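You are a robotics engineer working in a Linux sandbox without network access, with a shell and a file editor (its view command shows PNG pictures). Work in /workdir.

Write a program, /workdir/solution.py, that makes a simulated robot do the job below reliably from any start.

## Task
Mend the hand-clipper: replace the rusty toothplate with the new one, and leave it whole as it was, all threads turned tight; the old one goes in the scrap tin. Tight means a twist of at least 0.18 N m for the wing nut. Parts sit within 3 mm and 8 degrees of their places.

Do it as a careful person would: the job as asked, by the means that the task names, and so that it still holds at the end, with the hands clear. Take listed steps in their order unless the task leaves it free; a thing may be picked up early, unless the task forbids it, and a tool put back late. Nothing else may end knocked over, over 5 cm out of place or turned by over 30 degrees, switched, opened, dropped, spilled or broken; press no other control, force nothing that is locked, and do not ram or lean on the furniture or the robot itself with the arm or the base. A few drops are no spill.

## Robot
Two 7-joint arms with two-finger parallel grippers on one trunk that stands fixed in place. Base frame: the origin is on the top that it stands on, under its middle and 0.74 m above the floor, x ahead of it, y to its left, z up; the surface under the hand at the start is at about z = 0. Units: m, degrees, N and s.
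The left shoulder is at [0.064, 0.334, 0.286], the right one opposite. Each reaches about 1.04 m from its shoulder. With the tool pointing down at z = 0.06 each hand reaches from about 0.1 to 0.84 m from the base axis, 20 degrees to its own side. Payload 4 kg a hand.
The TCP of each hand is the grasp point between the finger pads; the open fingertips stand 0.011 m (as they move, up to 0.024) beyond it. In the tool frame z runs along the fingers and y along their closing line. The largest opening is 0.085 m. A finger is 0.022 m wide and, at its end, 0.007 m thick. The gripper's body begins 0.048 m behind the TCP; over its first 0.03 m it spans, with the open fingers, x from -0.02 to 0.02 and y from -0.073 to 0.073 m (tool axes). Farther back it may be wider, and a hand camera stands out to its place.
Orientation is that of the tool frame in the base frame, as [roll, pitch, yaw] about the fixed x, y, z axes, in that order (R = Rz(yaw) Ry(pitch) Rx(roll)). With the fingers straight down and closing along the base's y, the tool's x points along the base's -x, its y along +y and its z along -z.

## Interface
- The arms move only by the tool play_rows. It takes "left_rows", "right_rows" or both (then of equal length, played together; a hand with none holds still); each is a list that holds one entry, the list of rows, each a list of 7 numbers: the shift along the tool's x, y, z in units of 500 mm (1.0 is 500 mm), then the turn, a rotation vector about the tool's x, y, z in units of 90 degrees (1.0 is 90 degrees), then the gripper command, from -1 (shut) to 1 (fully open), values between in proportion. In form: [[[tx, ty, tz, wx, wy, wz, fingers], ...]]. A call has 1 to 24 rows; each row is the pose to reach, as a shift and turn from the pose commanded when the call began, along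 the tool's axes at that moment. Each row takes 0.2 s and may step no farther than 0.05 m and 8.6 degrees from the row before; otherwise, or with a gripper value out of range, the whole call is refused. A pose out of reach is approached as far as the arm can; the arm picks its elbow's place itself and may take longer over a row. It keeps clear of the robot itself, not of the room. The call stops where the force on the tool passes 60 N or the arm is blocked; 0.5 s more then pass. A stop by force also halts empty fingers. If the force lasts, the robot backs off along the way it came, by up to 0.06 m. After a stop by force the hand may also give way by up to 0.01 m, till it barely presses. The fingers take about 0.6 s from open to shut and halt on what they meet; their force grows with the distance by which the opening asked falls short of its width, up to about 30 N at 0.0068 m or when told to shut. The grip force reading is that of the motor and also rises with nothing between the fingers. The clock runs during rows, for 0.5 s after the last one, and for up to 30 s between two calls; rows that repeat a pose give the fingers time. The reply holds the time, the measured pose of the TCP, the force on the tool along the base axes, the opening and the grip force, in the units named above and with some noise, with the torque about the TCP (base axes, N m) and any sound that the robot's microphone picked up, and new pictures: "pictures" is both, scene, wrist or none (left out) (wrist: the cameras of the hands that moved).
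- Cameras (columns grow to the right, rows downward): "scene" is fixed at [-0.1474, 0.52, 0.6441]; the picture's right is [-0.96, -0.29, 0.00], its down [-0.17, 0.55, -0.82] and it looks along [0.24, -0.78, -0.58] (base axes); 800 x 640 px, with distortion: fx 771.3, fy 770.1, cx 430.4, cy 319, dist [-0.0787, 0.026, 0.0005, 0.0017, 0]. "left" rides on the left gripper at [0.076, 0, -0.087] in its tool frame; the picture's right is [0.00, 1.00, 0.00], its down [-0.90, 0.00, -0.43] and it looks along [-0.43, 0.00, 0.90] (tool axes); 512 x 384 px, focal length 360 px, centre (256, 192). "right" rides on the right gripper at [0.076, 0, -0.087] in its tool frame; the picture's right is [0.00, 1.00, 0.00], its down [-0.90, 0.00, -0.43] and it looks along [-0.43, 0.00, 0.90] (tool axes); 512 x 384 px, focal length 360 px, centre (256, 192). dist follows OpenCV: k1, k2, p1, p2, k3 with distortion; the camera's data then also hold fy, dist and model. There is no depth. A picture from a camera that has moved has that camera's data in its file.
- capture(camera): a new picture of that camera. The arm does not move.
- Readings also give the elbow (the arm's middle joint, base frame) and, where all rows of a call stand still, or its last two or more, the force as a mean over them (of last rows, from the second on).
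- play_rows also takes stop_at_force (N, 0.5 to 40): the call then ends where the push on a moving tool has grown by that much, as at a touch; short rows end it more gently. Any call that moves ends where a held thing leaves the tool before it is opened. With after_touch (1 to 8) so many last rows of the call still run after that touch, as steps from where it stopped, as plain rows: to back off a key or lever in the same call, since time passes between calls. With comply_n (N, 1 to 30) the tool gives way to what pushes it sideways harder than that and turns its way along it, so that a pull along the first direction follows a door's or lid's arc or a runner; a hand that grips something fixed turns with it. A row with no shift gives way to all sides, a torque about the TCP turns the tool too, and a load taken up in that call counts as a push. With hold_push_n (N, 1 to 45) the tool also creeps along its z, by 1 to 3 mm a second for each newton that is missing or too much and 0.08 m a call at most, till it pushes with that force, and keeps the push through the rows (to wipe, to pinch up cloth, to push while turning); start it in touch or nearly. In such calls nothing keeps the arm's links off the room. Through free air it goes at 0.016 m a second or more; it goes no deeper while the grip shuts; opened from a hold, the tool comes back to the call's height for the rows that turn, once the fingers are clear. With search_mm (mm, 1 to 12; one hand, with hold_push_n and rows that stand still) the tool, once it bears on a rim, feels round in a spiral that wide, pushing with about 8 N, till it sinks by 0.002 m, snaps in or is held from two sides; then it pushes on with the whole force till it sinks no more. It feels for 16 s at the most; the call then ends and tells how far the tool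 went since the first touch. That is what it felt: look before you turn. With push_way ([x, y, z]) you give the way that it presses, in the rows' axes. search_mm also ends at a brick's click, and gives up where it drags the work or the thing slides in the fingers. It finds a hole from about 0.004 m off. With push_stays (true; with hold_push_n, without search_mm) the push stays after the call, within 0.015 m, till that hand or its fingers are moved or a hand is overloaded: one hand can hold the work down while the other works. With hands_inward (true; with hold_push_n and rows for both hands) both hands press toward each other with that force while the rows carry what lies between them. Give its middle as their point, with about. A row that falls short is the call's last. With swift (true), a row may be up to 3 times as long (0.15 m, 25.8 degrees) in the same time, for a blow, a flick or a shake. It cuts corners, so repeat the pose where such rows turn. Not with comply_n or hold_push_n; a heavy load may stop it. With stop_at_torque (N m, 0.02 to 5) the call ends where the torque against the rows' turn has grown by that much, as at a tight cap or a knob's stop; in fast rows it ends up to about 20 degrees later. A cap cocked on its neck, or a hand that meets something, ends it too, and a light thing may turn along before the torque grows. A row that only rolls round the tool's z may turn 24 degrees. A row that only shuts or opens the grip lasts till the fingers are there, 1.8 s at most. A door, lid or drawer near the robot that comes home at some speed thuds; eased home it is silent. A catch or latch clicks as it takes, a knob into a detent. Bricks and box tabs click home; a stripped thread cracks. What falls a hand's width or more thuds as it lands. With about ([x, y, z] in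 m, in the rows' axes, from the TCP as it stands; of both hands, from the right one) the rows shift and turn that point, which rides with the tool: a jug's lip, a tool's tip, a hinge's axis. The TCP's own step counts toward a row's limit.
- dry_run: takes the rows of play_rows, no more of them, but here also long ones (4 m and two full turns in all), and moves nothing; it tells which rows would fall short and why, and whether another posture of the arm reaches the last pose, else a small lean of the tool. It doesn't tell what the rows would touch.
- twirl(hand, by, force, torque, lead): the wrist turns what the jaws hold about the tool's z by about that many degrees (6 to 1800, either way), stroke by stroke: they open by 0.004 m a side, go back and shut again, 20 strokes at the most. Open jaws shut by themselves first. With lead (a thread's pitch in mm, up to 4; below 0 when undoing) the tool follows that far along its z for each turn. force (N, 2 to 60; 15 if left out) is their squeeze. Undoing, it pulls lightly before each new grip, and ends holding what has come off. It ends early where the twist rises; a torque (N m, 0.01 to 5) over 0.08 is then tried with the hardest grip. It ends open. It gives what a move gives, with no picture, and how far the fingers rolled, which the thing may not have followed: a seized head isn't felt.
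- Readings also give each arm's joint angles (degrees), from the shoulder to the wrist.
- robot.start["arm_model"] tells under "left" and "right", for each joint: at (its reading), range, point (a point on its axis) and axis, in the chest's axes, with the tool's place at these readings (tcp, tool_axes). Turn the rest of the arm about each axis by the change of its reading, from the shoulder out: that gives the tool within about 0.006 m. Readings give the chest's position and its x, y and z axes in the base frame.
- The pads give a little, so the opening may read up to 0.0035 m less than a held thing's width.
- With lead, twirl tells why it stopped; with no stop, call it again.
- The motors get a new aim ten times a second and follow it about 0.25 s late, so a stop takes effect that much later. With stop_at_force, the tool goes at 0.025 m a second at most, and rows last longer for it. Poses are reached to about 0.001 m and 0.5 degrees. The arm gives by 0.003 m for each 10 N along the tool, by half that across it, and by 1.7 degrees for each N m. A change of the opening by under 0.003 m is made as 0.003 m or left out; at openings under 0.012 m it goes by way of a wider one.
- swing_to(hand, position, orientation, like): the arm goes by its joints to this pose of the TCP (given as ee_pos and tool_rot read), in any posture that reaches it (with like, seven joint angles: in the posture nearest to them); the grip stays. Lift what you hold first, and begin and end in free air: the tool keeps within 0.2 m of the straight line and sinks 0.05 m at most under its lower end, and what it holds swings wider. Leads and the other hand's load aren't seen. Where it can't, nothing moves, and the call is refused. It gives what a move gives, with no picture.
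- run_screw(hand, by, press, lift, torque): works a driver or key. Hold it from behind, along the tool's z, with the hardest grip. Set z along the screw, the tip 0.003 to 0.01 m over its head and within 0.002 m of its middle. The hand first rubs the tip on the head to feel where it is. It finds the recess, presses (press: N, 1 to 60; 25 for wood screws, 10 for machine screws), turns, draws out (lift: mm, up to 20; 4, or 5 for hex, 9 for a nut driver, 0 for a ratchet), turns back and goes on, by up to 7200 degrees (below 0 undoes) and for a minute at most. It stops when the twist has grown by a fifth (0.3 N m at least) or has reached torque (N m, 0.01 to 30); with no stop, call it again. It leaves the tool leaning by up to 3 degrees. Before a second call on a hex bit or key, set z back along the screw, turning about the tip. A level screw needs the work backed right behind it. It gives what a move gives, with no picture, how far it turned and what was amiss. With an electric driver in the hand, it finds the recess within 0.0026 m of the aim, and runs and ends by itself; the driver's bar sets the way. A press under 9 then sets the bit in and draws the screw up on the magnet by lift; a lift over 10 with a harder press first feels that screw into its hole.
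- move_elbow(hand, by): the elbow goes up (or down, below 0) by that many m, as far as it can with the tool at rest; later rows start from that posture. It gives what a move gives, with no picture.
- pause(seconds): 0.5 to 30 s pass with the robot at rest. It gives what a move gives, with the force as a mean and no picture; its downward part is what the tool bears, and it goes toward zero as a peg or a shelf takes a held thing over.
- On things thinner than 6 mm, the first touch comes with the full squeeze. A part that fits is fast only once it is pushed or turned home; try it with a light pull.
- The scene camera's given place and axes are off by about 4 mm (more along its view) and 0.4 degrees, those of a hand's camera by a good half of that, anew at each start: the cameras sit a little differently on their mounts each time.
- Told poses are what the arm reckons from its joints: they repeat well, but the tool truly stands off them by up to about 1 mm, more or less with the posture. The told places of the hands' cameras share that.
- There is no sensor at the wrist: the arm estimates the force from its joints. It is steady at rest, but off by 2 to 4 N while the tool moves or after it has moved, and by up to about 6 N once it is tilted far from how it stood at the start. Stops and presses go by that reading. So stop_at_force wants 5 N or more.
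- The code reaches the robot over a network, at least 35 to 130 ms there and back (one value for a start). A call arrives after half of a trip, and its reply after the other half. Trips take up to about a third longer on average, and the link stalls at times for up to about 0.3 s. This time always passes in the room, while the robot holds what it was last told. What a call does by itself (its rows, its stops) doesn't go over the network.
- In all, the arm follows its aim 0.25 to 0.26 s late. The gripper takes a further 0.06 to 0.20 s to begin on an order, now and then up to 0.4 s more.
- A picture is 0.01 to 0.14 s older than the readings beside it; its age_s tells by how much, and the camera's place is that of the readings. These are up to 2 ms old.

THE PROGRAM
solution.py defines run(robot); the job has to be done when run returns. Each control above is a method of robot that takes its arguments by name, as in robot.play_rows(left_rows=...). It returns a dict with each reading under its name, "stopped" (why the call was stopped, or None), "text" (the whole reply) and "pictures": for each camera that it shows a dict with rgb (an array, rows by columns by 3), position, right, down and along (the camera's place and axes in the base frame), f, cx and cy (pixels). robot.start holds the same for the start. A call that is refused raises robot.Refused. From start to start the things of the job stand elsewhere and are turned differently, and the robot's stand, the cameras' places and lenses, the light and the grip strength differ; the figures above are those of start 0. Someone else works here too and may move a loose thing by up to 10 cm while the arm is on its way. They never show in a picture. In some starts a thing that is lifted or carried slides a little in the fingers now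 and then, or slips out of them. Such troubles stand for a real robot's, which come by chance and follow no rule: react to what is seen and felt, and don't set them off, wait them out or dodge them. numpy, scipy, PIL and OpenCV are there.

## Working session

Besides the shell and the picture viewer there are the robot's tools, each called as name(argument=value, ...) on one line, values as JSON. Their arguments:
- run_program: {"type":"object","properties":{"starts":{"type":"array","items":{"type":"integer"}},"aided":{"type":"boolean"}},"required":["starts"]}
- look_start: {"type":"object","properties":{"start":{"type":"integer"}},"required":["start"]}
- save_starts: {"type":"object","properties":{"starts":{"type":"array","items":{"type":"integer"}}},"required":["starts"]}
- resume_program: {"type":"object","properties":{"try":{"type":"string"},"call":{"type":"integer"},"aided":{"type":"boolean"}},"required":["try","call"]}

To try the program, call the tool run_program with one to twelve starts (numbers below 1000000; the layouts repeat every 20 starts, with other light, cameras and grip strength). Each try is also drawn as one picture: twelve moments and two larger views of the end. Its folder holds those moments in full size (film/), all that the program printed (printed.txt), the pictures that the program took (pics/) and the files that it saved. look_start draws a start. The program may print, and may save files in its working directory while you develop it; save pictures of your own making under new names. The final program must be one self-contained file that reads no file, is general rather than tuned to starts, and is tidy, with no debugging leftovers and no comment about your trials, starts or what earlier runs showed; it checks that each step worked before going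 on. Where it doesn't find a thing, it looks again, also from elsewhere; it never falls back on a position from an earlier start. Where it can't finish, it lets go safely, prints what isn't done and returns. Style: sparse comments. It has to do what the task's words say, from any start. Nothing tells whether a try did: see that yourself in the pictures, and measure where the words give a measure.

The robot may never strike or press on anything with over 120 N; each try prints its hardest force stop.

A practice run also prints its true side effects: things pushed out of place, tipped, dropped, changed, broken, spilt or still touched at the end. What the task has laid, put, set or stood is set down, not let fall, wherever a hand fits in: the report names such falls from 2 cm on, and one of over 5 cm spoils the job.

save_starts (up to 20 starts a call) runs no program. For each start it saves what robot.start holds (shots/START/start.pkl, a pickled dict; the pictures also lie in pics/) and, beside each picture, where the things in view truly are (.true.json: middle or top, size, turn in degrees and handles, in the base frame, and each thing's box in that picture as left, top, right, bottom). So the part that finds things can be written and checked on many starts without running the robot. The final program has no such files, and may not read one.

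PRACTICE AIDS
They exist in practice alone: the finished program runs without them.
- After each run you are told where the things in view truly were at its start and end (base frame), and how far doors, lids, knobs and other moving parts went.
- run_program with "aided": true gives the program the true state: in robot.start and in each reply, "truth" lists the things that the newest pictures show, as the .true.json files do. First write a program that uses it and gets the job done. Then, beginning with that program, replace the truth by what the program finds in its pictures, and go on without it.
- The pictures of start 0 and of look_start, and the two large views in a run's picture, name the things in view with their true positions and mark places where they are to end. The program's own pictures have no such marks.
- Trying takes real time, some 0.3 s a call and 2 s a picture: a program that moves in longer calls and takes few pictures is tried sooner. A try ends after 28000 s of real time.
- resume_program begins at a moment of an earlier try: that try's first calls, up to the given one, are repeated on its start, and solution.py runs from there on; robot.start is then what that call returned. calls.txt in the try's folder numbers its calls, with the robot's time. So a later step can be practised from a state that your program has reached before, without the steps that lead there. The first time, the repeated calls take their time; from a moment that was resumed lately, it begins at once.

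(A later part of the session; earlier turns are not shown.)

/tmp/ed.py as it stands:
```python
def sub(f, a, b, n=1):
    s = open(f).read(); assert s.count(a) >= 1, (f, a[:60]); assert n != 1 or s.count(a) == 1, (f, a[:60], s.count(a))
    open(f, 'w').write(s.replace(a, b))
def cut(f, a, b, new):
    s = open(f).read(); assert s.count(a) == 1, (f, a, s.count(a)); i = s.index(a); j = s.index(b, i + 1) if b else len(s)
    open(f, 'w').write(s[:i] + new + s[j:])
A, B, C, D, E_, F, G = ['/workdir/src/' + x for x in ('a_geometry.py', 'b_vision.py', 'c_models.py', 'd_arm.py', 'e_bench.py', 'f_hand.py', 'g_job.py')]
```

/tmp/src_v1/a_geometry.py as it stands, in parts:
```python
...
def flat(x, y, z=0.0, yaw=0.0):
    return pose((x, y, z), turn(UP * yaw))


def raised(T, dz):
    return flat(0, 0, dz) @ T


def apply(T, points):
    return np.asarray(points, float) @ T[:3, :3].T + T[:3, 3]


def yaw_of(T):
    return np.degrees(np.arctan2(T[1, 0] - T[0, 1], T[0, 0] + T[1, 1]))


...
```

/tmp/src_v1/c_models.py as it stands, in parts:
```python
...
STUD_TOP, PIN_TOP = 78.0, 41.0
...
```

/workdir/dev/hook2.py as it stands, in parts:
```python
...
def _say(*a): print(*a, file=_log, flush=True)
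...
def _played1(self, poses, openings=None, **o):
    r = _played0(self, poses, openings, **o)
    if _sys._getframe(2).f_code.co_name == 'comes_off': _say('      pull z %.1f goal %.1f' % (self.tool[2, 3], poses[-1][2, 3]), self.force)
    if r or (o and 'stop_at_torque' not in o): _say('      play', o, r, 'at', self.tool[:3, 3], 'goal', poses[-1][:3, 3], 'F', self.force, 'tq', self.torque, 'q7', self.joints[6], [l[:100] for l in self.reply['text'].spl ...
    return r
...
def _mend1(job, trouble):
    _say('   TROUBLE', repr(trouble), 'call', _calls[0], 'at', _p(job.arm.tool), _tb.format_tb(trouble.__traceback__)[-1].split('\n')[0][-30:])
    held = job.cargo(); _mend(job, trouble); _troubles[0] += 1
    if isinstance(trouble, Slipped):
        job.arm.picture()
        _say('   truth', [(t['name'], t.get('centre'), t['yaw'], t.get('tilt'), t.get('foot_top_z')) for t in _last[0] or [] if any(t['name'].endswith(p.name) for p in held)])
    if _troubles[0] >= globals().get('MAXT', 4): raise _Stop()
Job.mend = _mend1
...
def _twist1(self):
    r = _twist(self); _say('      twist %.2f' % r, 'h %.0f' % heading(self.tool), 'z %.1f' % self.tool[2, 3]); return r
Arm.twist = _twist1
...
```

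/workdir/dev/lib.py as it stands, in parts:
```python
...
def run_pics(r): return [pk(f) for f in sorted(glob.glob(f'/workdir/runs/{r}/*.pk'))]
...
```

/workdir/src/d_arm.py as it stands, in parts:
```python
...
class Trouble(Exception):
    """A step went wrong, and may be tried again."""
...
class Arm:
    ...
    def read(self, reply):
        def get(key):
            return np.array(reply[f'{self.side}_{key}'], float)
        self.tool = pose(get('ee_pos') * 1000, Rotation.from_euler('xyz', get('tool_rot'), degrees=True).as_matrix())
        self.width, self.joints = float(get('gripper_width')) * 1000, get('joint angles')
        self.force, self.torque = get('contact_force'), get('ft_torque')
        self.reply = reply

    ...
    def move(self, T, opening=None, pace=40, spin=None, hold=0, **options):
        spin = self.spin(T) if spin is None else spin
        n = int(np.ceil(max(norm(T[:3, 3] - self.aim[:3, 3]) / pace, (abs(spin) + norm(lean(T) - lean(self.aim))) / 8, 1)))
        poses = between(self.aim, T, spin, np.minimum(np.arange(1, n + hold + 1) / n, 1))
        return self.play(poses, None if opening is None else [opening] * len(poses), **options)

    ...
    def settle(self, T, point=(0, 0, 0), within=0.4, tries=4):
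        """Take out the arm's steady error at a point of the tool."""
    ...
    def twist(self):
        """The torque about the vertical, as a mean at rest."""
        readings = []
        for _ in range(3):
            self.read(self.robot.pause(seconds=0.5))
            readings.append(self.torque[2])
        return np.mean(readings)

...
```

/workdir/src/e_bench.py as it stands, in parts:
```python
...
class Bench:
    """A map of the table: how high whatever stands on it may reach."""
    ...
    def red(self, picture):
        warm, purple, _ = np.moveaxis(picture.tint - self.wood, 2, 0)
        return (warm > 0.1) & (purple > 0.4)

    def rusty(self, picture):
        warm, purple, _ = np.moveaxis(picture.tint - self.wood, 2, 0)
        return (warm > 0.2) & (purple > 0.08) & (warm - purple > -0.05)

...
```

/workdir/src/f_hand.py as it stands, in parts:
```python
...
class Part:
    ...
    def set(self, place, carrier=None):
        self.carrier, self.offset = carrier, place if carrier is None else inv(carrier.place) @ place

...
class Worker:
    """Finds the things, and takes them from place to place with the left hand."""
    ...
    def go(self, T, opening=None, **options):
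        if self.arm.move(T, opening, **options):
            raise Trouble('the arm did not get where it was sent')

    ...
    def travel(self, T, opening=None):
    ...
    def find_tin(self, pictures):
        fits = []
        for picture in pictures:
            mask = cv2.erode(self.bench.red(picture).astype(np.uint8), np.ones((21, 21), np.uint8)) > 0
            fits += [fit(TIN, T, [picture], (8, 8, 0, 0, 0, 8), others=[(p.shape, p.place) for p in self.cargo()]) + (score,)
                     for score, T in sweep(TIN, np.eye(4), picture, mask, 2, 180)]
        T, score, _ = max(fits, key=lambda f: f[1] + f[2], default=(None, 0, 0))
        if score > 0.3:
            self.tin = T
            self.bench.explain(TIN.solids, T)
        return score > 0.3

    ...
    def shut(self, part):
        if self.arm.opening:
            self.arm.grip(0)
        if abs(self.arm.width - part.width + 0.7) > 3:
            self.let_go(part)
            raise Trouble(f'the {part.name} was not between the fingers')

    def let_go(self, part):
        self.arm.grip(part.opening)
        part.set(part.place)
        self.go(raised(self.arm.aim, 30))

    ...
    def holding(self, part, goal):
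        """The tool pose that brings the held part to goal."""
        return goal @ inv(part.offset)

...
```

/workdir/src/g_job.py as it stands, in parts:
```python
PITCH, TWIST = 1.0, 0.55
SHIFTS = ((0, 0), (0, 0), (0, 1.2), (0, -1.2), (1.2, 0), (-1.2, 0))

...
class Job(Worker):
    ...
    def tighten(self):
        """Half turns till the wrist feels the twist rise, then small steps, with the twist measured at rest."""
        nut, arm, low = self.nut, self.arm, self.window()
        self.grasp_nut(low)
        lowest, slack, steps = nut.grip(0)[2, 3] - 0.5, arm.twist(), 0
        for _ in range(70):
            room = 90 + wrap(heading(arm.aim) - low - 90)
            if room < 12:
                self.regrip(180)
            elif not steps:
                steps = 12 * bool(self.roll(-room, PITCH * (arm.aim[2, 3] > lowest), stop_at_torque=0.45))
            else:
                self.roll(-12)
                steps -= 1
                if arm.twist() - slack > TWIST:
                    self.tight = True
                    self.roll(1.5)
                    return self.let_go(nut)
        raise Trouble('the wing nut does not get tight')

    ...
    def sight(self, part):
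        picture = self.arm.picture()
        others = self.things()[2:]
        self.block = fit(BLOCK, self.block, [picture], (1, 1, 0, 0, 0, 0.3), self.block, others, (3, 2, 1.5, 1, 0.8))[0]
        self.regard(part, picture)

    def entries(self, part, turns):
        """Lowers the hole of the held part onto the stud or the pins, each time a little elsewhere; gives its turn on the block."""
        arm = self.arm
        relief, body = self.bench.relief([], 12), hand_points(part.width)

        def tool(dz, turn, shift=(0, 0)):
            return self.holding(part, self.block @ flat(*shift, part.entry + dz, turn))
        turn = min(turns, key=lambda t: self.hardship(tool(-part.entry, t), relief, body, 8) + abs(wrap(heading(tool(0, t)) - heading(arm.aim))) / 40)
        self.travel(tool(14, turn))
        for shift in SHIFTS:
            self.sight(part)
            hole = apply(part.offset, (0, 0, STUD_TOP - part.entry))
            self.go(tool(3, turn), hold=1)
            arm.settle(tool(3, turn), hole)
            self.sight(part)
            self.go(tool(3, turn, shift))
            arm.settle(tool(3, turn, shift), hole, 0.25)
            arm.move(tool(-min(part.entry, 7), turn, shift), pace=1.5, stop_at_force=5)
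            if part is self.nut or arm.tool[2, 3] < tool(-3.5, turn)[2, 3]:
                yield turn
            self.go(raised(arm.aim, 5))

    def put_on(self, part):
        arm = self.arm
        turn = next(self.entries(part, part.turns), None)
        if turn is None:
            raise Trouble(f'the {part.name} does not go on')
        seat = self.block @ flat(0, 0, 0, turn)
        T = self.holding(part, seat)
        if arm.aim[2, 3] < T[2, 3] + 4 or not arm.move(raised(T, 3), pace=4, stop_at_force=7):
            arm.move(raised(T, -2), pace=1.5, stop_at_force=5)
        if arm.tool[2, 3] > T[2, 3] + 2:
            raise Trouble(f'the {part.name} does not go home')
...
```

```bash
cd /workdir; cut -c1-190 runs/020_start20/log.txt | grep -v "None at.*stop_at_force': 8" | grep -v "stop_at_force': 8} None"
```

```text
0 find the things | call 0 t 0 cpu 1
   t30 find_tin #7  w85.1 True  
   t58 find_tin #11  w85.1 True  
   t58 search #11 new toothplate (22.5 -196.4 -35.0 y26.5 t0.0) w85.1 True  
   block (190.8 -165.3 -0.0 y-0.1 t0.0) mount [ 0.22  0.89 -1.71] [-0.19  0.    0.18]
1 unscrew the wing nut | call 35 t 58 cpu 20
   t70 spot #12 wing nut (190.7 -165.2 0.3 y-0.3 t0.0) w85.1 True  score 0.62
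      pull z 100.2 goal 104.4 [-2.7  2.2 -9.2]
      pull z 100.2 goal 100.4 [-3.6  4.8 -0.9]
   t132 comes_off #12  w14.0 False dz -0.21 
      pull z 100.7 goal 104.9 [-1.8  2.6 -9.7]
      pull z 100.7 goal 100.9 [-2.6  5.3 -0.4]
   t142 comes_off #12  w14.0 False dz -0.21 
      pull z 101.2 goal 105.4 [-1.9  1.8 -8.1]
      pull z 101.2 goal 101.4 [-2.8  4.3 -0.5]
   t153 comes_off #12  w14.0 False dz -0.21 
      pull z 101.4 goal 105.9 [-3.   0.5 -7.6]
      pull z 101.4 goal 101.9 [-3.3  2.5 -0.7]
   t163 comes_off #12  w14.0 False dz -0.51 
      pull z 102.1 goal 106.4 [ -1.6   2.9 -10. ]
      pull z 102.1 goal 102.4 [-2.6  5.4 -1.7]
   t174 comes_off #12  w14.0 False dz -0.31 
      pull z 102.9 goal 106.9 [-1.   2.4 -8.3]
      pull z 102.9 goal 102.9 [-1.9  4.8 -0.3]
   t184 comes_off #12  w14.0 False dz -0.01 
      pull z 103.0 goal 107.4 [ -1.3   1.6 -11.3]
      pull z 102.9 goal 103.4 [-2.1  4.4 -3.6]
   t195 comes_off #12  w14.0 False dz -0.51 
      pull z 108.4 goal 108.3 [-0.3  0.  -1.8]
   t206 comes_off #12  w14.0 True dz 0.10 
2 lay the wing nut aside | call 89 t 206 cpu 21
   t207 parking #13 wing nut (191.0 -165.0 20.7 y180.0 t0.3) w14.0 (200.0 -56.0 -70.0 y180.0 t0.0)  
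      regard #14 wing nut still 0.29 slid 0.35 d [ 0.06 -0.02  0.92] [-0.06  0.72 -0.01]  true-est [-0.7  0.1 -1.6] tilt 1
      play {'stop_at_force': 7} None at [200.1 -56.   34.6] goal [200.   -56.    35.13] F [ 1.1  0.1 -1.3] tq [-0.2   0.08  0.43] q7 -48.2 []
      play {'stop_at_force': 5} touch at [199.9 -56.   28.7] goal [200.   -56.    22.13] F [ 1.5 -0.6 -0.8] tq [0.15 0.12 0.37] q7 -47.9 []
   t215 set_down #14 wing nut (200.0 -56.0 -70.0 y180.0 t0.0) w45.5 None  
   t215 spot #15 wing nut (200.7 -56.0 -70.0 y-175.2 t0.0) w45.5 True  score 0.63
3 take off the washer | call 98 t 215 cpu 21
   t219 spot #16 washer (190.4 -165.4 -0.0 y-1.6 t0.0) w85.1 True  score 0.68
      play {'stop_at_force': 15} None at [ 190.8 -165.4  108.3] goal [ 190.37 -165.41  107.87] F [ 0.3 -1.9 -2. ] tq [0.23 0.04 0.17] q7 -67.7 []
   t226 pick #17 washer (189.7 -165.1 20.6 y-1.9 t0.2) w20.0 None  score 0.68
4 lay the washer aside | call 108 t 226 cpu 22
   t227 parking #17 washer (189.6 -165.1 20.2 y-1.9 t0.2) w20.0 (272.0 -80.0 -62.0 y-1.9 t0.0)  
      regard #18 washer still 0.67 slid 0.68 d [-0.15  0.02  0.18] [-0.07 -0.56 -0.01]  true-est [ 0.2  0.3 -0.4] tilt 0
      play {'stop_at_force': 7} None at [273.3 -79.8  33.3] goal [272.92 -80.    33.67] F [ 0.9  0.7 -0.9] tq [-0.2   0.14  0.29] q7 -53.8 []
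      play {'stop_at_force': 5} touch at [274.  -80.6  26.1] goal [272.92 -80.    20.67] F [-0.1 -1.7 -0.6] tq [ 0.04 -0.06  0.31] q7 -53.7 []
   t235 set_down #18 washer (272.0 -80.0 -62.0 y-1.9 t0.0) w33.7 None  
   t235 spot #19 washer (273.8 -80.8 -62.0 y-2.3 t0.0) w33.7 True  score 0.75
5 take off the head cover | call 118 t 235 cpu 22
   t240 spot #20 head cover (190.5 -165.1 -0.0 y-0.0 t0.0) w85.1 True  score 0.73
      play {'stop_at_force': 15} None at [ 190.5 -165.3   97. ] goal [ 190.49 -165.09   96.69] F [ 0.  -0.3 -2.1] tq [-0.05 -0.07  0.11] q7 4.5 []
   t251 pick #21 head cover (190.6 -163.6 24.4 y-0.1 t0.2) w42.8 None  score 0.73
6 lay the head cover aside | call 131 t 251 cpu 22
   t252 parking #21 head cover (190.6 -163.6 24.1 y-0.1 t0.2) w42.8 (296.0 -6.5 -40.0 y-0.1 t0.0)  
      regard #22 head cover still 0.66 slid 0.67 d [-0.22 -0.03  0.31] [-0.02 -0.18 -0.05]  true-est [-0.5  0.1 -0.1] tilt 0
      play {'stop_at_force': 7} None at [296.9  -8.6  40.6] goal [295.95  -7.94  40.63] F [ 0.4  0.7 -0.9] tq [-0.13  0.07  0.29] q7 35.4 []
      play {'stop_at_force': 5} touch at [296.9  -8.6  33.1] goal [295.95  -7.94  27.63] F [0.3 0.1 0.7] tq [-0.04  0.05  0.39] q7 36.5 []
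   t261 set_down #22 head cover (296.0 -6.5 -40.0 y-0.1 t0.0) w57.2 None  
   t261 spot #23 head cover (297.0 -7.9 -40.0 y-0.4 t0.0) w57.2 True  score 0.69
7 take off the finger lever | call 141 t 261 cpu 22
   t267 spot #24 finger lever (190.7 -165.4 -0.0 y0.1 t0.0) w85.1 True  score 0.63
      play {'stop_at_force': 15} None at [ 208.1 -213.   108.6] goal [ 207.98 -213.38  108.04] F [ 0.6  0.3 -2.3] tq [-0.17  0.02  0.08] q7 152.7 []
   t276 pick #25 finger lever (190.4 -165.8 41.1 y0.4 t0.2) w9.5 None  score 0.63
8 lay the finger lever aside | call 151 t 276 cpu 23
   t278 parking #25 finger lever (190.4 -165.8 41.0 y0.3 t0.1) w9.5 (331.0 159.4 -41.5 y0.3 t0.0)  
      regard #26 finger lever still 0.69 slid 0.75 d [-0.    0.01  0.06] [-0.16 -0.21  0.28]  true-est [-0.8  1.4 -0. ] tilt 0
      play {'stop_at_force': 7} None at [348.7 112.   33.4] goal [348.42 112.19  34.06] F [-1.4  1.1 -2.9] tq [-0.26 -0.14  0.34] q7 -77.7 []
      play {'stop_at_force': 5} touch at [348.8 112.4  26.2] goal [348.42 112.19  21.06] F [ 0.5  0.5 -1. ] tq [-0.07  0.06  0.34] q7 -77.0 []
   t296 set_down #26 finger lever (331.0 159.4 -41.5 y0.3 t0.0) w20.0 None  
   t296 spot #27 finger lever (332.5 159.9 -41.5 y0.1 t0.0) w20.0 True  score 0.69
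9 take off the thumb handle | call 162 t 296 cpu 23
   t301 spot #28 thumb handle (190.6 -165.5 -0.0 y-0.4 t0.0) w85.1 True  score 0.64
      play {'stop_at_force': 15} None at [ 176.1 -211.9  108.3] goal [ 175.75 -212.38  108.14] F [-0.5  0.5 -0.2] tq [-0.11 -0.06  0.14] q7 -134.4 []
   t312 pick #29 thumb handle (190.1 -165.7 46.7 y-0.7 t0.2) w9.5 None  score 0.64
10 lay the thumb handle aside | call 174 t 312 cpu 24
   t313 parking #29 thumb handle (190.1 -165.9 46.5 y-0.6 t0.2) w9.5 (255.1 201.4 -35.0 y29.4 t0.0)  
      regard #30 thumb handle still 0.65 slid 0.68 d [-0.08  0.12 -0.48] [-0.15 -1.04 -0.21]  true-est [-0.5  1.  -0.3] tilt 0
      play {'stop_at_force': 7} None at [265.7 154.7  33.7] goal [265.88 154.49  34.68] F [ 0.2 -0.2 -0.6] tq [-0.05 -0.01  0.33] q7 -113.1 []
      play {'stop_at_force': 5} touch at [266.2 154.7  26.5] goal [265.88 154.49  21.68] F [ 1.3 -0.1 -1.1] tq [-0.12  0.12  0.38] q7 -112.2 []
   t323 set_down #30 thumb handle (255.1 201.4 -35.0 y29.4 t0.0) w20.0 None  
   t323 spot #31 thumb handle (255.8 201.8 -35.0 y29.5 t0.0) w20.0 True  score 0.71
11 take off the rusty toothplate | call 184 t 323 cpu 24
   t326 spot #32 rusty toothplate (190.1 -165.2 -0.0 y-0.3 t0.0) w85.1 True  score 0.56
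      play {'stop_at_force': 15} None at [ 190.3 -147.2   75.4] goal [ 190.18 -146.79   75.15] F [ 0.7  0.7 -1.1] tq [-0.15  0.04  0.03] q7 -146.0 []
   t334 pick #33 rusty toothplate (189.9 -166.0 9.8 y-0.2 t0.2) w12.1 None  score 0.56
12 put the rusty toothplate in the tin | call 194 t 334 cpu 24
   t337 find_tin #34  w12.1 True  
      regard #35 rusty toothplate still 0.51 slid 0.52 d [ 0.06  0.01 -0.22] [-0.05 -0.13  0.  ]  true-est [0.1 0.6 0.3] tilt 0
      play {'stop_at_force': 7} None at [167.4  26.1  42.3] goal [166.76  26.45  42.61] F [0.7 1.  0.1] tq [-0.29 -0.04  0.41] q7 -143.4 []
      play {'stop_at_force': 5} touch at [167.4  25.9  34.7] goal [166.76  26.45  29.61] F [ 0.7 -0.8 -0.8] tq [0.02 0.   0.31] q7 -142.8 []
   t345 set_down #35 rusty toothplate (166.6 7.5 -31.0 y0.2 t0.1) w23.9 None  
   t346 find_tin #36  w84.8 False  
   t348 find_tin #37  w84.8 False  
   t382 find_tin #44  w84.8 False  
   TROUBLE Trouble('the tin is not where it was') call 231 at (270.2 -150.4 400.6 y90.6 t157.9) py", line 1098, in look_at_tin
      play {'stop_at_force': 20} None at [ 269.7 -150.   400.3] goal [ 270. -150.  400.] F [ 0.4 -1.6 -0.4] tq [-0.03  0.25  0.07] q7 32.5 []
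13 pick up the rusty toothplate | call 233 t 384 cpu 27
   t388 spot #45 rusty toothplate (167.7 8.9 -31.0 y-0.3 t0.1) w84.8 True  score 0.62
      play {'stop_at_force': 15} None at [167.   27.3  46.3] goal [167.93  27.29  46.18] F [ 1.5 -1.1 -0.1] tq [0.08 0.18 0.19] q7 21.6 []
   t398 pick #46 rusty toothplate (167.1 9.6 -19.1 y-0.2 t0.1) w12.1 None  score 0.62
14 put the rusty toothplate in the tin | call 246 t 398 cpu 27
   t401 find_tin #47  w12.1 True  
      regard #48 rusty toothplate still 0.52 slid 0.52 d [ 0.08  0.01 -0.07] [-0.01  0.22  0.  ]  true-est [-0.6 -0.9  0.7] tilt 0
      play {'stop_at_force': 7} None at [164.8  27.8  42.5] goal [164.59  26.8   42.52] F [-0.8 -2.2  0.1] tq [ 0.2  -0.12  0.48] q7 22.6 []
      play {'stop_at_force': 5} touch at [164.8  27.   33.9] goal [164.59  26.8   29.52] F [ 0.6 -1.   0.5] tq [0.09 0.15 0.42] q7 22.6 []
   t408 set_down #48 rusty toothplate (164.9 9.6 -31.0 y0.1 t0.5) w23.9 None  
   t411 find_tin #49  w85.1 False  
   t413 find_tin #50  w85.1 False  
   t439 find_tin #57  w85.1 True  
   TROUBLE Trouble('the tin is not where it was') call 283 at (208.5 -89.0 400.7 y91.1 t157.5) py", line 1098, in look_at_tin
      play {'stop_at_force': 20} None at [208.4 -88.7 400.4] goal [210. -90. 400.] F [-1.2 -2.1  0. ] tq [ 0.26 -0.11  0.11] q7 26.7 []
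15 pick up the rusty toothplate | call 285 t 442 cpu 30
   t446 spot #58 rusty toothplate (165.2 7.6 -31.0 y-0.2 t0.5) w60.5 True  score 0.64
      play {'stop_at_force': 15} None at [164.9  31.2  48.5] goal [165.06  30.56  47.88] F [ 0.  -1.8 -2.4] tq [0.02 0.12 0.07] q7 11.0 []
   t456 pick #59 rusty toothplate (165.6 9.0 -18.4 y1.5 t0.7) w12.1 None  score 0.64
16 put the rusty toothplate in the tin | call 298 t 456 cpu 30
   t460 find_tin #60  w12.1 True  
   t461 find_tin #61  w12.1 True  
      regard #62 rusty toothplate still 0.51 slid 0.52 d [-0.42  0.01  0.6 ] [-0.04  0.39 -0.02]  true-est [ 0.   0.1 -0.2] tilt 1
      play {'stop_at_force': 7} None at [166.3  30.9  43.3] goal [166.66  30.75  43.66] F [ 0.4 -0.5 -0.6] tq [-0.05  0.07  0.39] q7 51.2 []
      play {'stop_at_force': 5} touch at [166.2  30.8  35.9] goal [166.66  30.75  30.66] F [ 1.4 -1.1 -1.1] tq [-0.03  0.22  0.25] q7 50.8 []
   t469 set_down #62 rusty toothplate (152.1 12.8 -30.9 y-38.7 t0.1) w23.9 None  
   t470 find_tin #63  w85.1 False  
   t472 find_tin #64  w85.1 True  
   t472 check_tin #64  w85.1 None  
17 pick up the new toothplate | call 314 t 472 cpu 33
   t477 spot #65 new toothplate (22.7 -196.5 -35.0 y26.3 t0.0) w85.1 True  score 0.70
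      play {'stop_at_force': 15} None at [  15.  -179.5   42. ] goal [  14.54 -180.05   42.15] F [ 0.  -0.7 -2. ] tq [ 0.04 -0.04  0.12] q7 110.9 []
   t488 pick #66 new toothplate (23.1 -196.4 -23.9 y26.3 t0.2) w12.1 None  score 0.70
18 put on the new toothplate | call 327 t 488 cpu 34
      block 0.66 [-0.26 -0.05] -0.03
      regard #67 new toothplate still 0.60 slid 0.62 d [ 0.3  -0.07 -0.58] [0.23 0.39 0.  ]  true-est [-0.4  0.9  0.4] tilt 1
      block 0.62 [-0.14  0.15] 0.02
      regard #68 new toothplate still 0.58 slid 0.58 d [-0.08 -0.    0.12] [-0.1   0.32  0.01]  true-est [0.  0.4 0.7] tilt 1
      play {'stop_at_force': 5} None at [ 190.6 -146.2   65.8] goal [ 190.45 -146.43   65.89] F [ 0.7 -1.1 -1.5] tq [-0.01  0.    0.37] q7 -126.3 []
      play {'stop_at_force': 5} None at [ 190.6 -146.3   65.6] goal [ 190.45 -146.43   63.89] F [0.5 0.4 2.4] tq [-0.02  0.1   0.34] q7 -126.2 []
   t520 spot #69 new toothplate (191.0 -164.9 -0.0 y0.2 t0.0) w85.1 True  score 0.60
19 pick up the thumb handle | call 351 t 520 cpu 34
   t524 spot #70 thumb handle (255.8 202.2 -35.0 y29.5 t0.0) w85.1 True  score 0.72
      play {'stop_at_force': 15} None at [266.1 154.3  37.2] goal [266.36 154.15  38.14] F [ 0.6  0.7 -2.3] tq [-0.14  0.06  0.17] q7 -122.7 []
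   t532 pick #71 thumb handle (255.0 201.5 -24.2 y29.6 t0.1) w9.5 None  score 0.72
20 put on the thumb handle | call 361 t 532 cpu 34
      block 0.83 [ 0.32 -0.03] -0.01
      regard #72 thumb handle still 0.54 slid 0.57 d [-0.39 -0.16  1.16] [-0.13  0.65  0.27]  true-est [-1.2  0.7  1. ] tilt 0
      block 0.82 [-0.1  -0.33] 0.02
      regard #73 thumb handle still 0.52 slid 0.55 d [-0.32 -0.19  1.01] [0.02 0.83 0.28]  true-est [-1.   1.1  0.5] tilt 0
      play {'stop_at_force': 5} None at [ 176.7 -212.3   96.8] goal [ 176.67 -211.96   97.43] F [ 0.2 -1.1 -1.6] tq [0.17 0.07 0.37] q7 -145.4 []
      play {'stop_at_force': 7} None at [ 176.5 -212.1   63.7] goal [ 176.67 -211.96   64.43] F [-0.5 -0.2 -1. ] tq [-0.06 -0.08  0.41] q7 -144.9 []
      play {'stop_at_force': 5} touch at [ 176.5 -212.4   61.2] goal [ 176.67 -211.96   59.43] F [ 0.2 -0.8 -0.4] tq [0.08 0.09 0.4 ] q7 -144.9 []
   t551 spot #74 thumb handle (191.4 -165.4 -0.0 y0.1 t0.0) w85.1 True  score 0.62
21 pick up the finger lever | call 378 t 551 cpu 35
   t555 spot #75 finger lever (332.2 159.8 -41.5 y0.1 t0.0) w85.1 True  score 0.69
      play {'stop_at_force': 15} None at [349.5 112.5  38.2] goal [349.44 111.78  38.04] F [ 1.4 -1.  -1.5] tq [-0.11  0.23  0.1 ] q7 -127.0 []
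   t563 pick #76 finger lever (332.1 159.9 -29.5 y0.2 t0.2) w9.5 None  score 0.69
22 put on the finger lever | call 388 t 563 cpu 35
      block 0.80 [0.1  0.09] 0.04
      regard #77 finger lever still 0.72 slid 0.73 d [-0.03 -0.04 -0.09] [-0.01 -0.12  0.05]  true-est [-0.7  1.1  0.2] tilt 0
      block 0.83 [ 0.02 -0.23] -0.04
      regard #78 finger lever still 0.73 slid 0.73 d [-0.02 -0.04 -0.07] [ 0.02 -0.07  0.03]  true-est [-0.6  0.8  0.1] tilt 0
      play {'stop_at_force': 5} None at [ 207.9 -213.2   97.3] goal [ 207.66 -213.08   97.3 ] F [0.9 0.1 0.4] tq [-0.14  0.26  0.46] q7 -167.1 []
      play {'stop_at_force': 7} None at [ 207.3 -212.7   71.1] goal [ 207.66 -213.08   70.8 ] F [-0.7  0.7 -2.7] tq [-0.2  -0.15  0.34] q7 -165.1 []
      play {'stop_at_force': 5} None at [ 207.4 -213.3   67.2] goal [ 207.66 -213.08   65.8 ] F [-0.1 -1.1  1. ] tq [0.24 0.01 0.3 ] q7 -165.0 []
   t579 spot #79 finger lever (191.0 -165.3 -0.0 y-0.3 t0.0) w84.8 True  score 0.64
23 pick up the head cover | call 403 t 579 cpu 36
   t582 spot #80 head cover (297.1 -8.7 -40.0 y-0.3 t0.0) w84.8 True  score 0.74
      play {'stop_at_force': 15} None at [297.5  -8.5  44.8] goal [297.09  -8.68  44.39] F [ 1.2 -1.7 -1.4] tq [0.11 0.19 0.19] q7 -131.2 []
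   t589 pick #81 head cover (297.2 -8.9 -28.0 y-0.0 t0.1) w42.8 None  score 0.74
24 put on the head cover | call 411 t 589 cpu 36
      block 0.66 [-0.07  0.46] -0.04
      regard #82 head cover still 0.80 slid 0.80 d [-0.08 -0.01  0.02] [-0.02 -0.17  0.04]  true-est [-0.3  0.2  0.1] tilt 0
      block 0.67 [-0.    0.14] 0.04
      regard #83 head cover still 0.79 slid 0.79 d [-0.08 -0.01  0.04] [-0.02 -0.18  0.06]  true-est [-0.2  0.4  0.3] tilt 0
      play {'stop_at_force': 5} touch at [ 190.5 -165.    90.7] goal [ 190.79 -164.58   86.12] F [-1.5 -3.7 -0.8] tq [-0.22  0.04  0.51] q7 -155.2 []
      block 0.68 [0.06 0.08] 0.01
      regard #84 head cover still 0.79 slid 0.79 d [-0.04 -0.02 -0.  ] [ 0.01 -0.16  0.08]  true-est [-0.2  0.2 -0.3] tilt 0
      block 0.68 [-0.19 -0.01] -0.01
      regard #85 head cover still 0.78 slid 0.78 d [-0.06 -0.02 -0.03] [-0.06 -0.22  0.08]  true-est [ 0.1  0.2 -0. ] tilt 0
      play {'stop_at_force': 5} touch at [ 190.6 -164.8   90.7] goal [ 190.65 -164.5    86.12] F [ 1.4 -2.5  1. ] tq [0.03 0.35 0.34] q7 -155.1 []
      block 0.68 [ 0.05 -0.17] -0.01
      regard #86 head cover still 0.78 slid 0.79 d [-0.09 -0.01  0.01] [-0.09 -0.27  0.09]  true-est [-0.1  0.4 -0.2] tilt 0
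      block 0.68 [ 0.03 -0.03] 0.00
      regard #87 head cover still 0.79 slid 0.79 d [-0.09 -0.    0.02] [-0.08 -0.26  0.08]  true-est [ 0.1  0.4 -0.6] tilt 0
      play {'stop_at_force': 5} touch at [ 190.1 -164.8   92.4] goal [ 190.73 -163.5    86.12] F [ 0.6 -2.  -0.3] tq [0.08 0.1  0.19] q7 -154.8 []
      block 0.66 [0.14 0.04] -0.01
      regard #88 head cover still 0.78 slid 0.78 d [-0.1  -0.    0.03] [-0.02 -0.21  0.04]  true-est [-0.6  0.2 -0.1] tilt 0
      block 0.68 [-0.14 -0.2 ] -0.00
      regard #89 head cover still 0.79 slid 0.79 d [-0.07 -0.   -0.02] [-0.06 -0.2   0.05]  true-est [-0.8  0.5 -0.2] tilt 0
      play {'stop_at_force': 5} touch at [ 190.9 -165.9   90.8] goal [ 190.73 -166.06   86.12] F [-1.1 -0.3  0.8] tq [0.   0.03 0.33] q7 -154.9 []
      block 0.66 [0.07 0.01] 0.03
      regard #90 head cover still 0.79 slid 0.79 d [-0.08 -0.01  0.01] [-0.04 -0.23  0.05]  true-est [-0.5  1.2 -0.1] tilt 0
      block 0.65 [ 0.02 -0.01] 0.01
      regard #91 head cover still 0.79 slid 0.79 d [-0.08 -0.01  0.  ] [-0.04 -0.19  0.04]  true-est [-0.4  0.9  0.3] tilt 0
      play {'stop_at_force': 5} touch at [ 190.8 -165.8   92.3] goal [ 192.02 -164.87   86.12] F [-0.3  0.6 -2.1] tq [-0.12  0.09  0.35] q7 -154.7 []
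      block 0.67 [-0.09  0.23] -0.04
      regard #92 head cover still 0.79 slid 0.79 d [-0.1  -0.    0.04] [-0.07 -0.27  0.06]  true-est [-0.3  0.9  0.1] tilt 0
      block 0.68 [-0.26 -0.06] -0.02
      regard #93 head cover still 0.78 slid 0.78 d [-0.08 -0.   -0.03] [-0.05 -0.25  0.05]  true-est [ 0.2  0.4 -0.5] tilt 0
      play {'stop_at_force': 5} None at [ 189.5 -165.1   87.3] goal [ 189.27 -164.69   86.12] F [ 2.8 -2.7 -0.8] tq [-0.14  0.01  0.44] q7 -155.0 []
      play {'stop_at_force': 7} None at [ 189.3 -165.1   76.6] goal [ 190.47 -164.69   75.82] F [ 1.5 -3.4 -1.3] tq [-0.05  0.06  0.44] q7 -154.6 []
      play {'stop_at_force': 5} None at [ 189.2 -165.2   72.4] goal [ 190.47 -164.69   70.82] F [ 1.8 -1.1  0.3] tq [-0.47  0.07  0.41] q7 -154.4 []
   t660 spot #94 head cover (189.8 -164.6 0.0 y-0.4 t0.0) w85.1 True  score 0.74
25 pick up the washer | call 491 t 660 cpu 38
   t663 spot #95 washer (274.4 -81.4 -62.0 y8.2 t0.0) w85.1 True  score 0.82
      play {'stop_at_force': 15} None at [274.1 -81.7  37.8] goal [274.36 -81.45  37.87] F [ 0.5 -0.5 -1.3] tq [0.02 0.03 0.12] q7 -145.1 []
   t676 pick #96 washer (273.9 -82.7 -50.3 y8.7 t0.2) w19.6 None  score 0.82
26 put on the washer | call 506 t 676 cpu 38
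      block 0.71 [ 0.18 -0.01] 0.05
      regard #97 washer still 0.80 slid 0.81 d [-0.35 -0.02  0.51] [-0.  -0.5  0. ]  true-est [-0.4  0.8 -0.2] tilt 1
      block 0.69 [ 0.25 -0.06] -0.01
      regard #98 washer still 0.78 slid 0.79 d [-0.31 -0.02  0.45] [-0.02 -0.52  0.01]  true-est [-0.7  1.   0.3] tilt 0
      play {'stop_at_force': 5} None at [ 190.4 -164.6   97.3] goal [ 190.84 -164.28   97.14] F [-1.3 -1.8 -2.3] tq [-0.11  0.14  0.42] q7 -154.1 []
      play {'stop_at_force': 7} None at [ 190.4 -164.5   91.2] goal [ 190.84 -164.28   91.14] F [-0.6 -1.5 -0.6] tq [-0.14 -0.01  0.37] q7 -153.6 []
      play {'stop_at_force': 5} None at [ 190.5 -164.8   87.4] goal [ 190.84 -164.28   86.14] F [-0.7 -2.4  1.2] tq [ 0.13 -0.1   0.39] q7 -153.5 []
   t696 spot #99 washer (191.1 -164.4 0.0 y-1.5 t0.0) w85.1 True  score 0.75
27 pick up the wing nut | call 528 t 696 cpu 38
   t700 spot #100 wing nut (200.8 -56.1 -70.0 y5.8 t0.0) w85.1 True  score 0.66
      play {'stop_at_force': 15} None at [200.9 -55.8  39. ] goal [200.78 -56.12  39.13] F [ 1.   0.5 -3.2] tq [-0.27  0.22  0.02] q7 -83.6 []
   t709 pick #101 wing nut (199.8 -55.6 -58.4 y5.8 t0.2) w14.0 None  score 0.66
28 put on the wing nut | call 539 t 709 cpu 39
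      block 0.69 [-0.14  0.16] -0.01
      regard #102 wing nut still 0.53 slid 0.55 d [-0.28 -0.02 -0.16] [0.05 0.28 0.03]  true-est [-0.6 -0.5  0.7] tilt 0
      block 0.70 [-0.23 -0.18] 0.04
      regard #103 wing nut still 0.53 slid 0.57 d [-0.06  0.02 -1.29] [-0.05  0.98 -0.  ]  true-est [-0.8  0.3 -0.1] tilt 0
      play {'stop_at_force': 5} touch at [ 191.5 -164.8  102.9] goal [ 191.2  -165.25   98.43] F [ 0.3  1.  -2.9] tq [-0.24  0.01  0.26] q7 -80.9 []
      pull z 102.4 goal 106.4 [ -2.7  -3.5 -11.1]
      pull z 102.4 goal 102.4 [-3.  -0.6 -3.3]
   t726 comes_off #103  w13.1 False dz 0.00 
29 tighten the wing nut | call 557 t 728 cpu 39
   t733 spot #104 wing nut (190.5 -165.2 6.4 y160.7 t0.0) w85.1 True  score 0.58
      twist 0.51 h 161 z 103.4
      play {'stop_at_torque': 0.45} touch at [ 189.7 -165.7   97.5] goal [ 190.47 -165.24   97.56] F [-0.9  0.8 -1. ] tq [-0.22 -0.16  0.02] q7 18.6 []
      twist 0.48 h 72 z 97.5
      twist 0.66 h 60 z 97.5
      twist 0.72 h 48 z 97.5
      twist 0.96 h 36 z 97.6
      twist 1.02 h 25 z 97.6
      twist 1.09 h 13 z 97.6
30 look the work over | call 620 t 866 cpu 39
   t869 find_tin #105  w85.1 False  
   t871 find_tin #106  w85.1 True  
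   t871 check_tin #106  w85.1 None  
   t873 spot #107 wing nut (190.6 -165.3 0.4 y37.1 t0.0) w85.1 True  score 0.64
31 None | call 627 t 873 cpu 41
```

View /workdir/runs/020_start20/film.png

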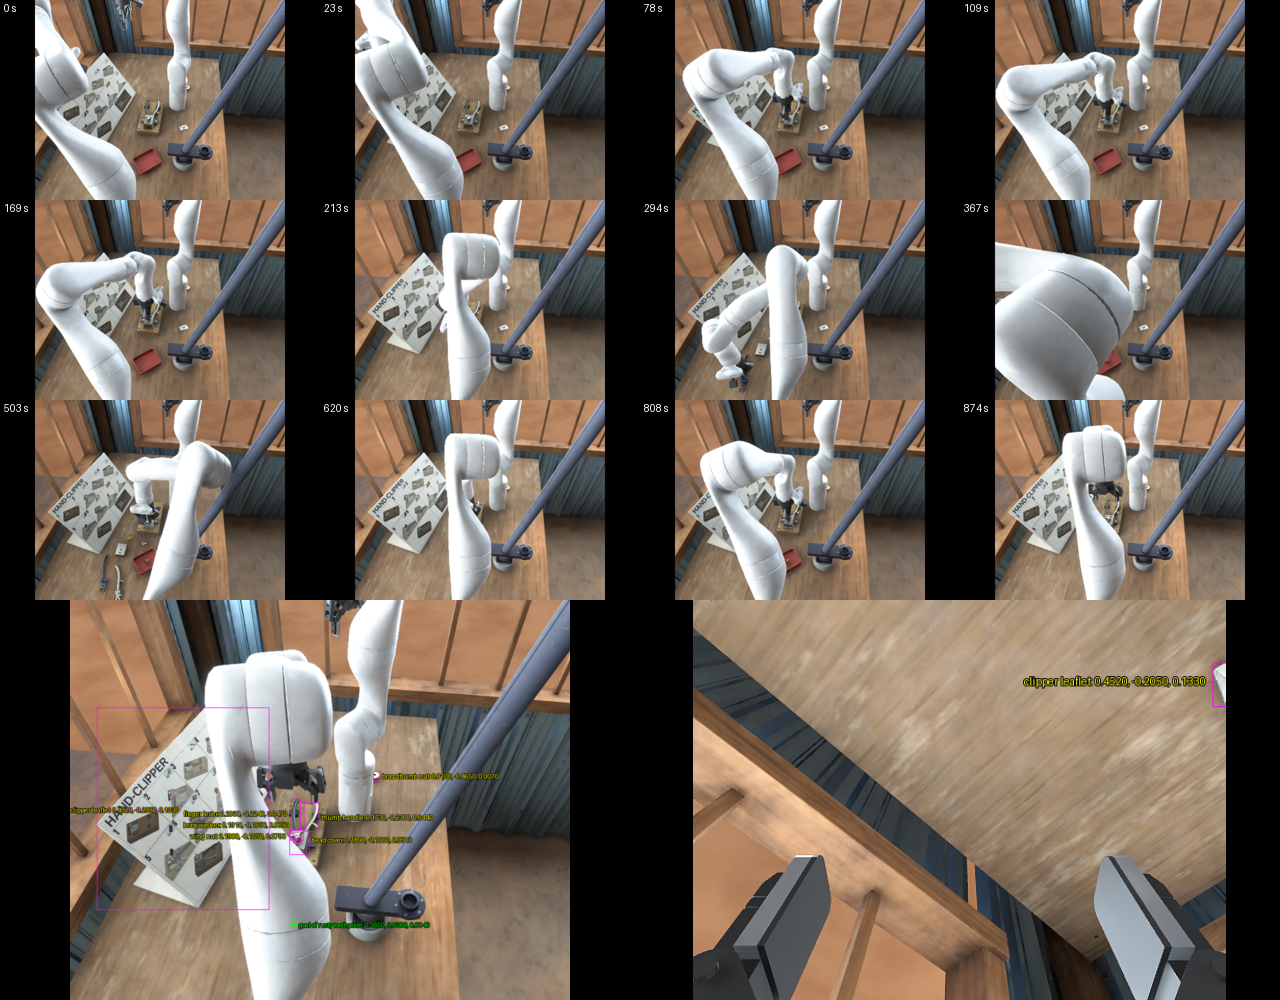

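```bash
cd /workdir; python - <<'E'
exec(open('/tmp/ed.py').read())
sub(F, '''            mask = cv2.erode(self.bench.red(picture).astype(np.uint8), np.ones((21, 21), np.uint8)) > 0
''', '''            mask = ndimage.binary_fill_holes(self.bench.red(picture) | self.bench.rusty(picture))
            mask = cv2.erode(mask.astype(np.uint8), np.ones((21, 21), np.uint8)) > 0
''')
sub(G, "SHIFTS = ((0, 0), (0, 0), (0, 1.2), (0, -1.2), (1.2, 0), (-1.2, 0))", "SHIFTS = ((0, 0), (0, -1.1), (-1.1, 0), (0, 1.1), (1.1, 0), (1.3, -1.3), (-1.3, -1.3), (-1.3, 1.3), (1.3, 1.3))")
cut(G, "        self.travel(tool(14, turn))", "        self.let_go(part)\n        part.set(seat)", '''        self.travel(tool(14, turn))
        self.sight(part)
        for shift in SHIFTS:
            self.go(tool(3, turn, shift), hold=1)
            self.sight(part)
            self.go(tool(3, turn, shift))
            arm.settle(tool(3, turn, shift), apply(part.offset, (0, 0, STUD_TOP - part.entry)), 0.25)
            arm.move(tool(-min(part.entry, 7), turn, shift), pace=1.5, stop_at_force=11 if part in (self.cover, self.washer) else 5)
            if part is self.nut or arm.tool[2, 3] < tool(-3.5, turn)[2, 3]:
                yield turn
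            self.go(raised(arm.aim, 5))

    def put_on(self, part):
        arm = self.arm
        turn = next(self.entries(part, part.turns), None)
        if turn is None:
            raise Trouble(f'the {part.name} does not go on')
        seat = self.block @ flat(0, 0, 0, turn)
        T = raised(arm.aim, self.holding(part, seat)[2, 3] - arm.aim[2, 3])
        if arm.aim[2, 3] < T[2, 3] + 4 or not arm.move(raised(T, 3), pace=4, stop_at_force=8):
            arm.move(raised(T, -2), pace=1.5, stop_at_force=5)
        if arm.tool[2, 3] > T[2, 3] + 2:
            raise Trouble(f'the {part.name} does not go home')
''')
sub(G, '''                steps -= 1
                if arm.twist() - slack > TWIST:
''', '''                steps, twist = steps - 1, arm.twist()
                slack = min(slack, twist - 0.1) if steps == 11 else slack
                if twist - slack > TWIST or arm.width > nut.width + 2.5 and twist - slack > TWIST / 2:
''')
H = '/workdir/dev/hook2.py'
sub(H, "'z %.1f' % self.tool[2, 3]); return r", "'z %.1f' % self.tool[2, 3], 'w %.1f' % self.width); return r")
sub(H, "    if r or (o and 'stop_at_torque' not in o):", "    if r or (o and o.get('stop_at_force') not in (15, 7)  and _sys._getframe(2).f_code.co_name != 'approach'):")
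sub(H, "    if _sys._getframe(2).f_code.co_name == 'comes_off': _say('      pull z %.1f goal %.1f' % (self.tool[2, 3], poses[-1][2, 3]), self.force)\n", "")
sub(H, "globals().get('MAXT', 4)", "globals().get('MAXT', 3)")
E
python - <<'E'
exec(open('/workdir/dev/lib.py').read())
P=run_pics('020_start20')
w=Worker.__new__(Worker); w.bench=Bench(P[:7]); w.parts=[]; w.arm=None
for i in (34,36,37,49,50,63,64,105,106):
    w.tin=None; t=time.time(); print(i,w.find_tin([P[i-1]]), w.tin is not None and (w.tin[:3,3],yaw_of(w.tin)), time.time()-t)
E
dev/build.sh
```

```text
34 True (array([166.6 ,  28.84,  -0.  ]), np.float64(38.35380659287287)) 1.565026044845581
36 True (array([165.98,  28.54,  -0.  ]), np.float64(38.446285611455274)) 1.0737624168395996
37 True (array([165.2 ,  28.68,   0.  ]), np.float64(37.2658434546162)) 0.280475378036499
49 True (array([165.51,  30.1 ,  -0.  ]), np.float64(38.32256980138146)) 1.1174852848052979
50 True (array([165.52,  29.83,  -0.  ]), np.float64(37.93318508086636)) 0.29061055183410645
63 True (array([166.96,  31.06,   0.  ]), np.float64(38.15472287767555)) 1.2547104358673096
64 True (array([165.8 ,  30.62,   0.  ]), np.float64(38.16559308778149)) 0.2744452953338623
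105 True (array([165.92,  32.06,  -0.  ]), np.float64(37.97410413643171)) 1.1075241565704346
106 True (array([165.73,  30.65,   0.  ]), np.float64(37.954316858801334)) 0.24188971519470215
```

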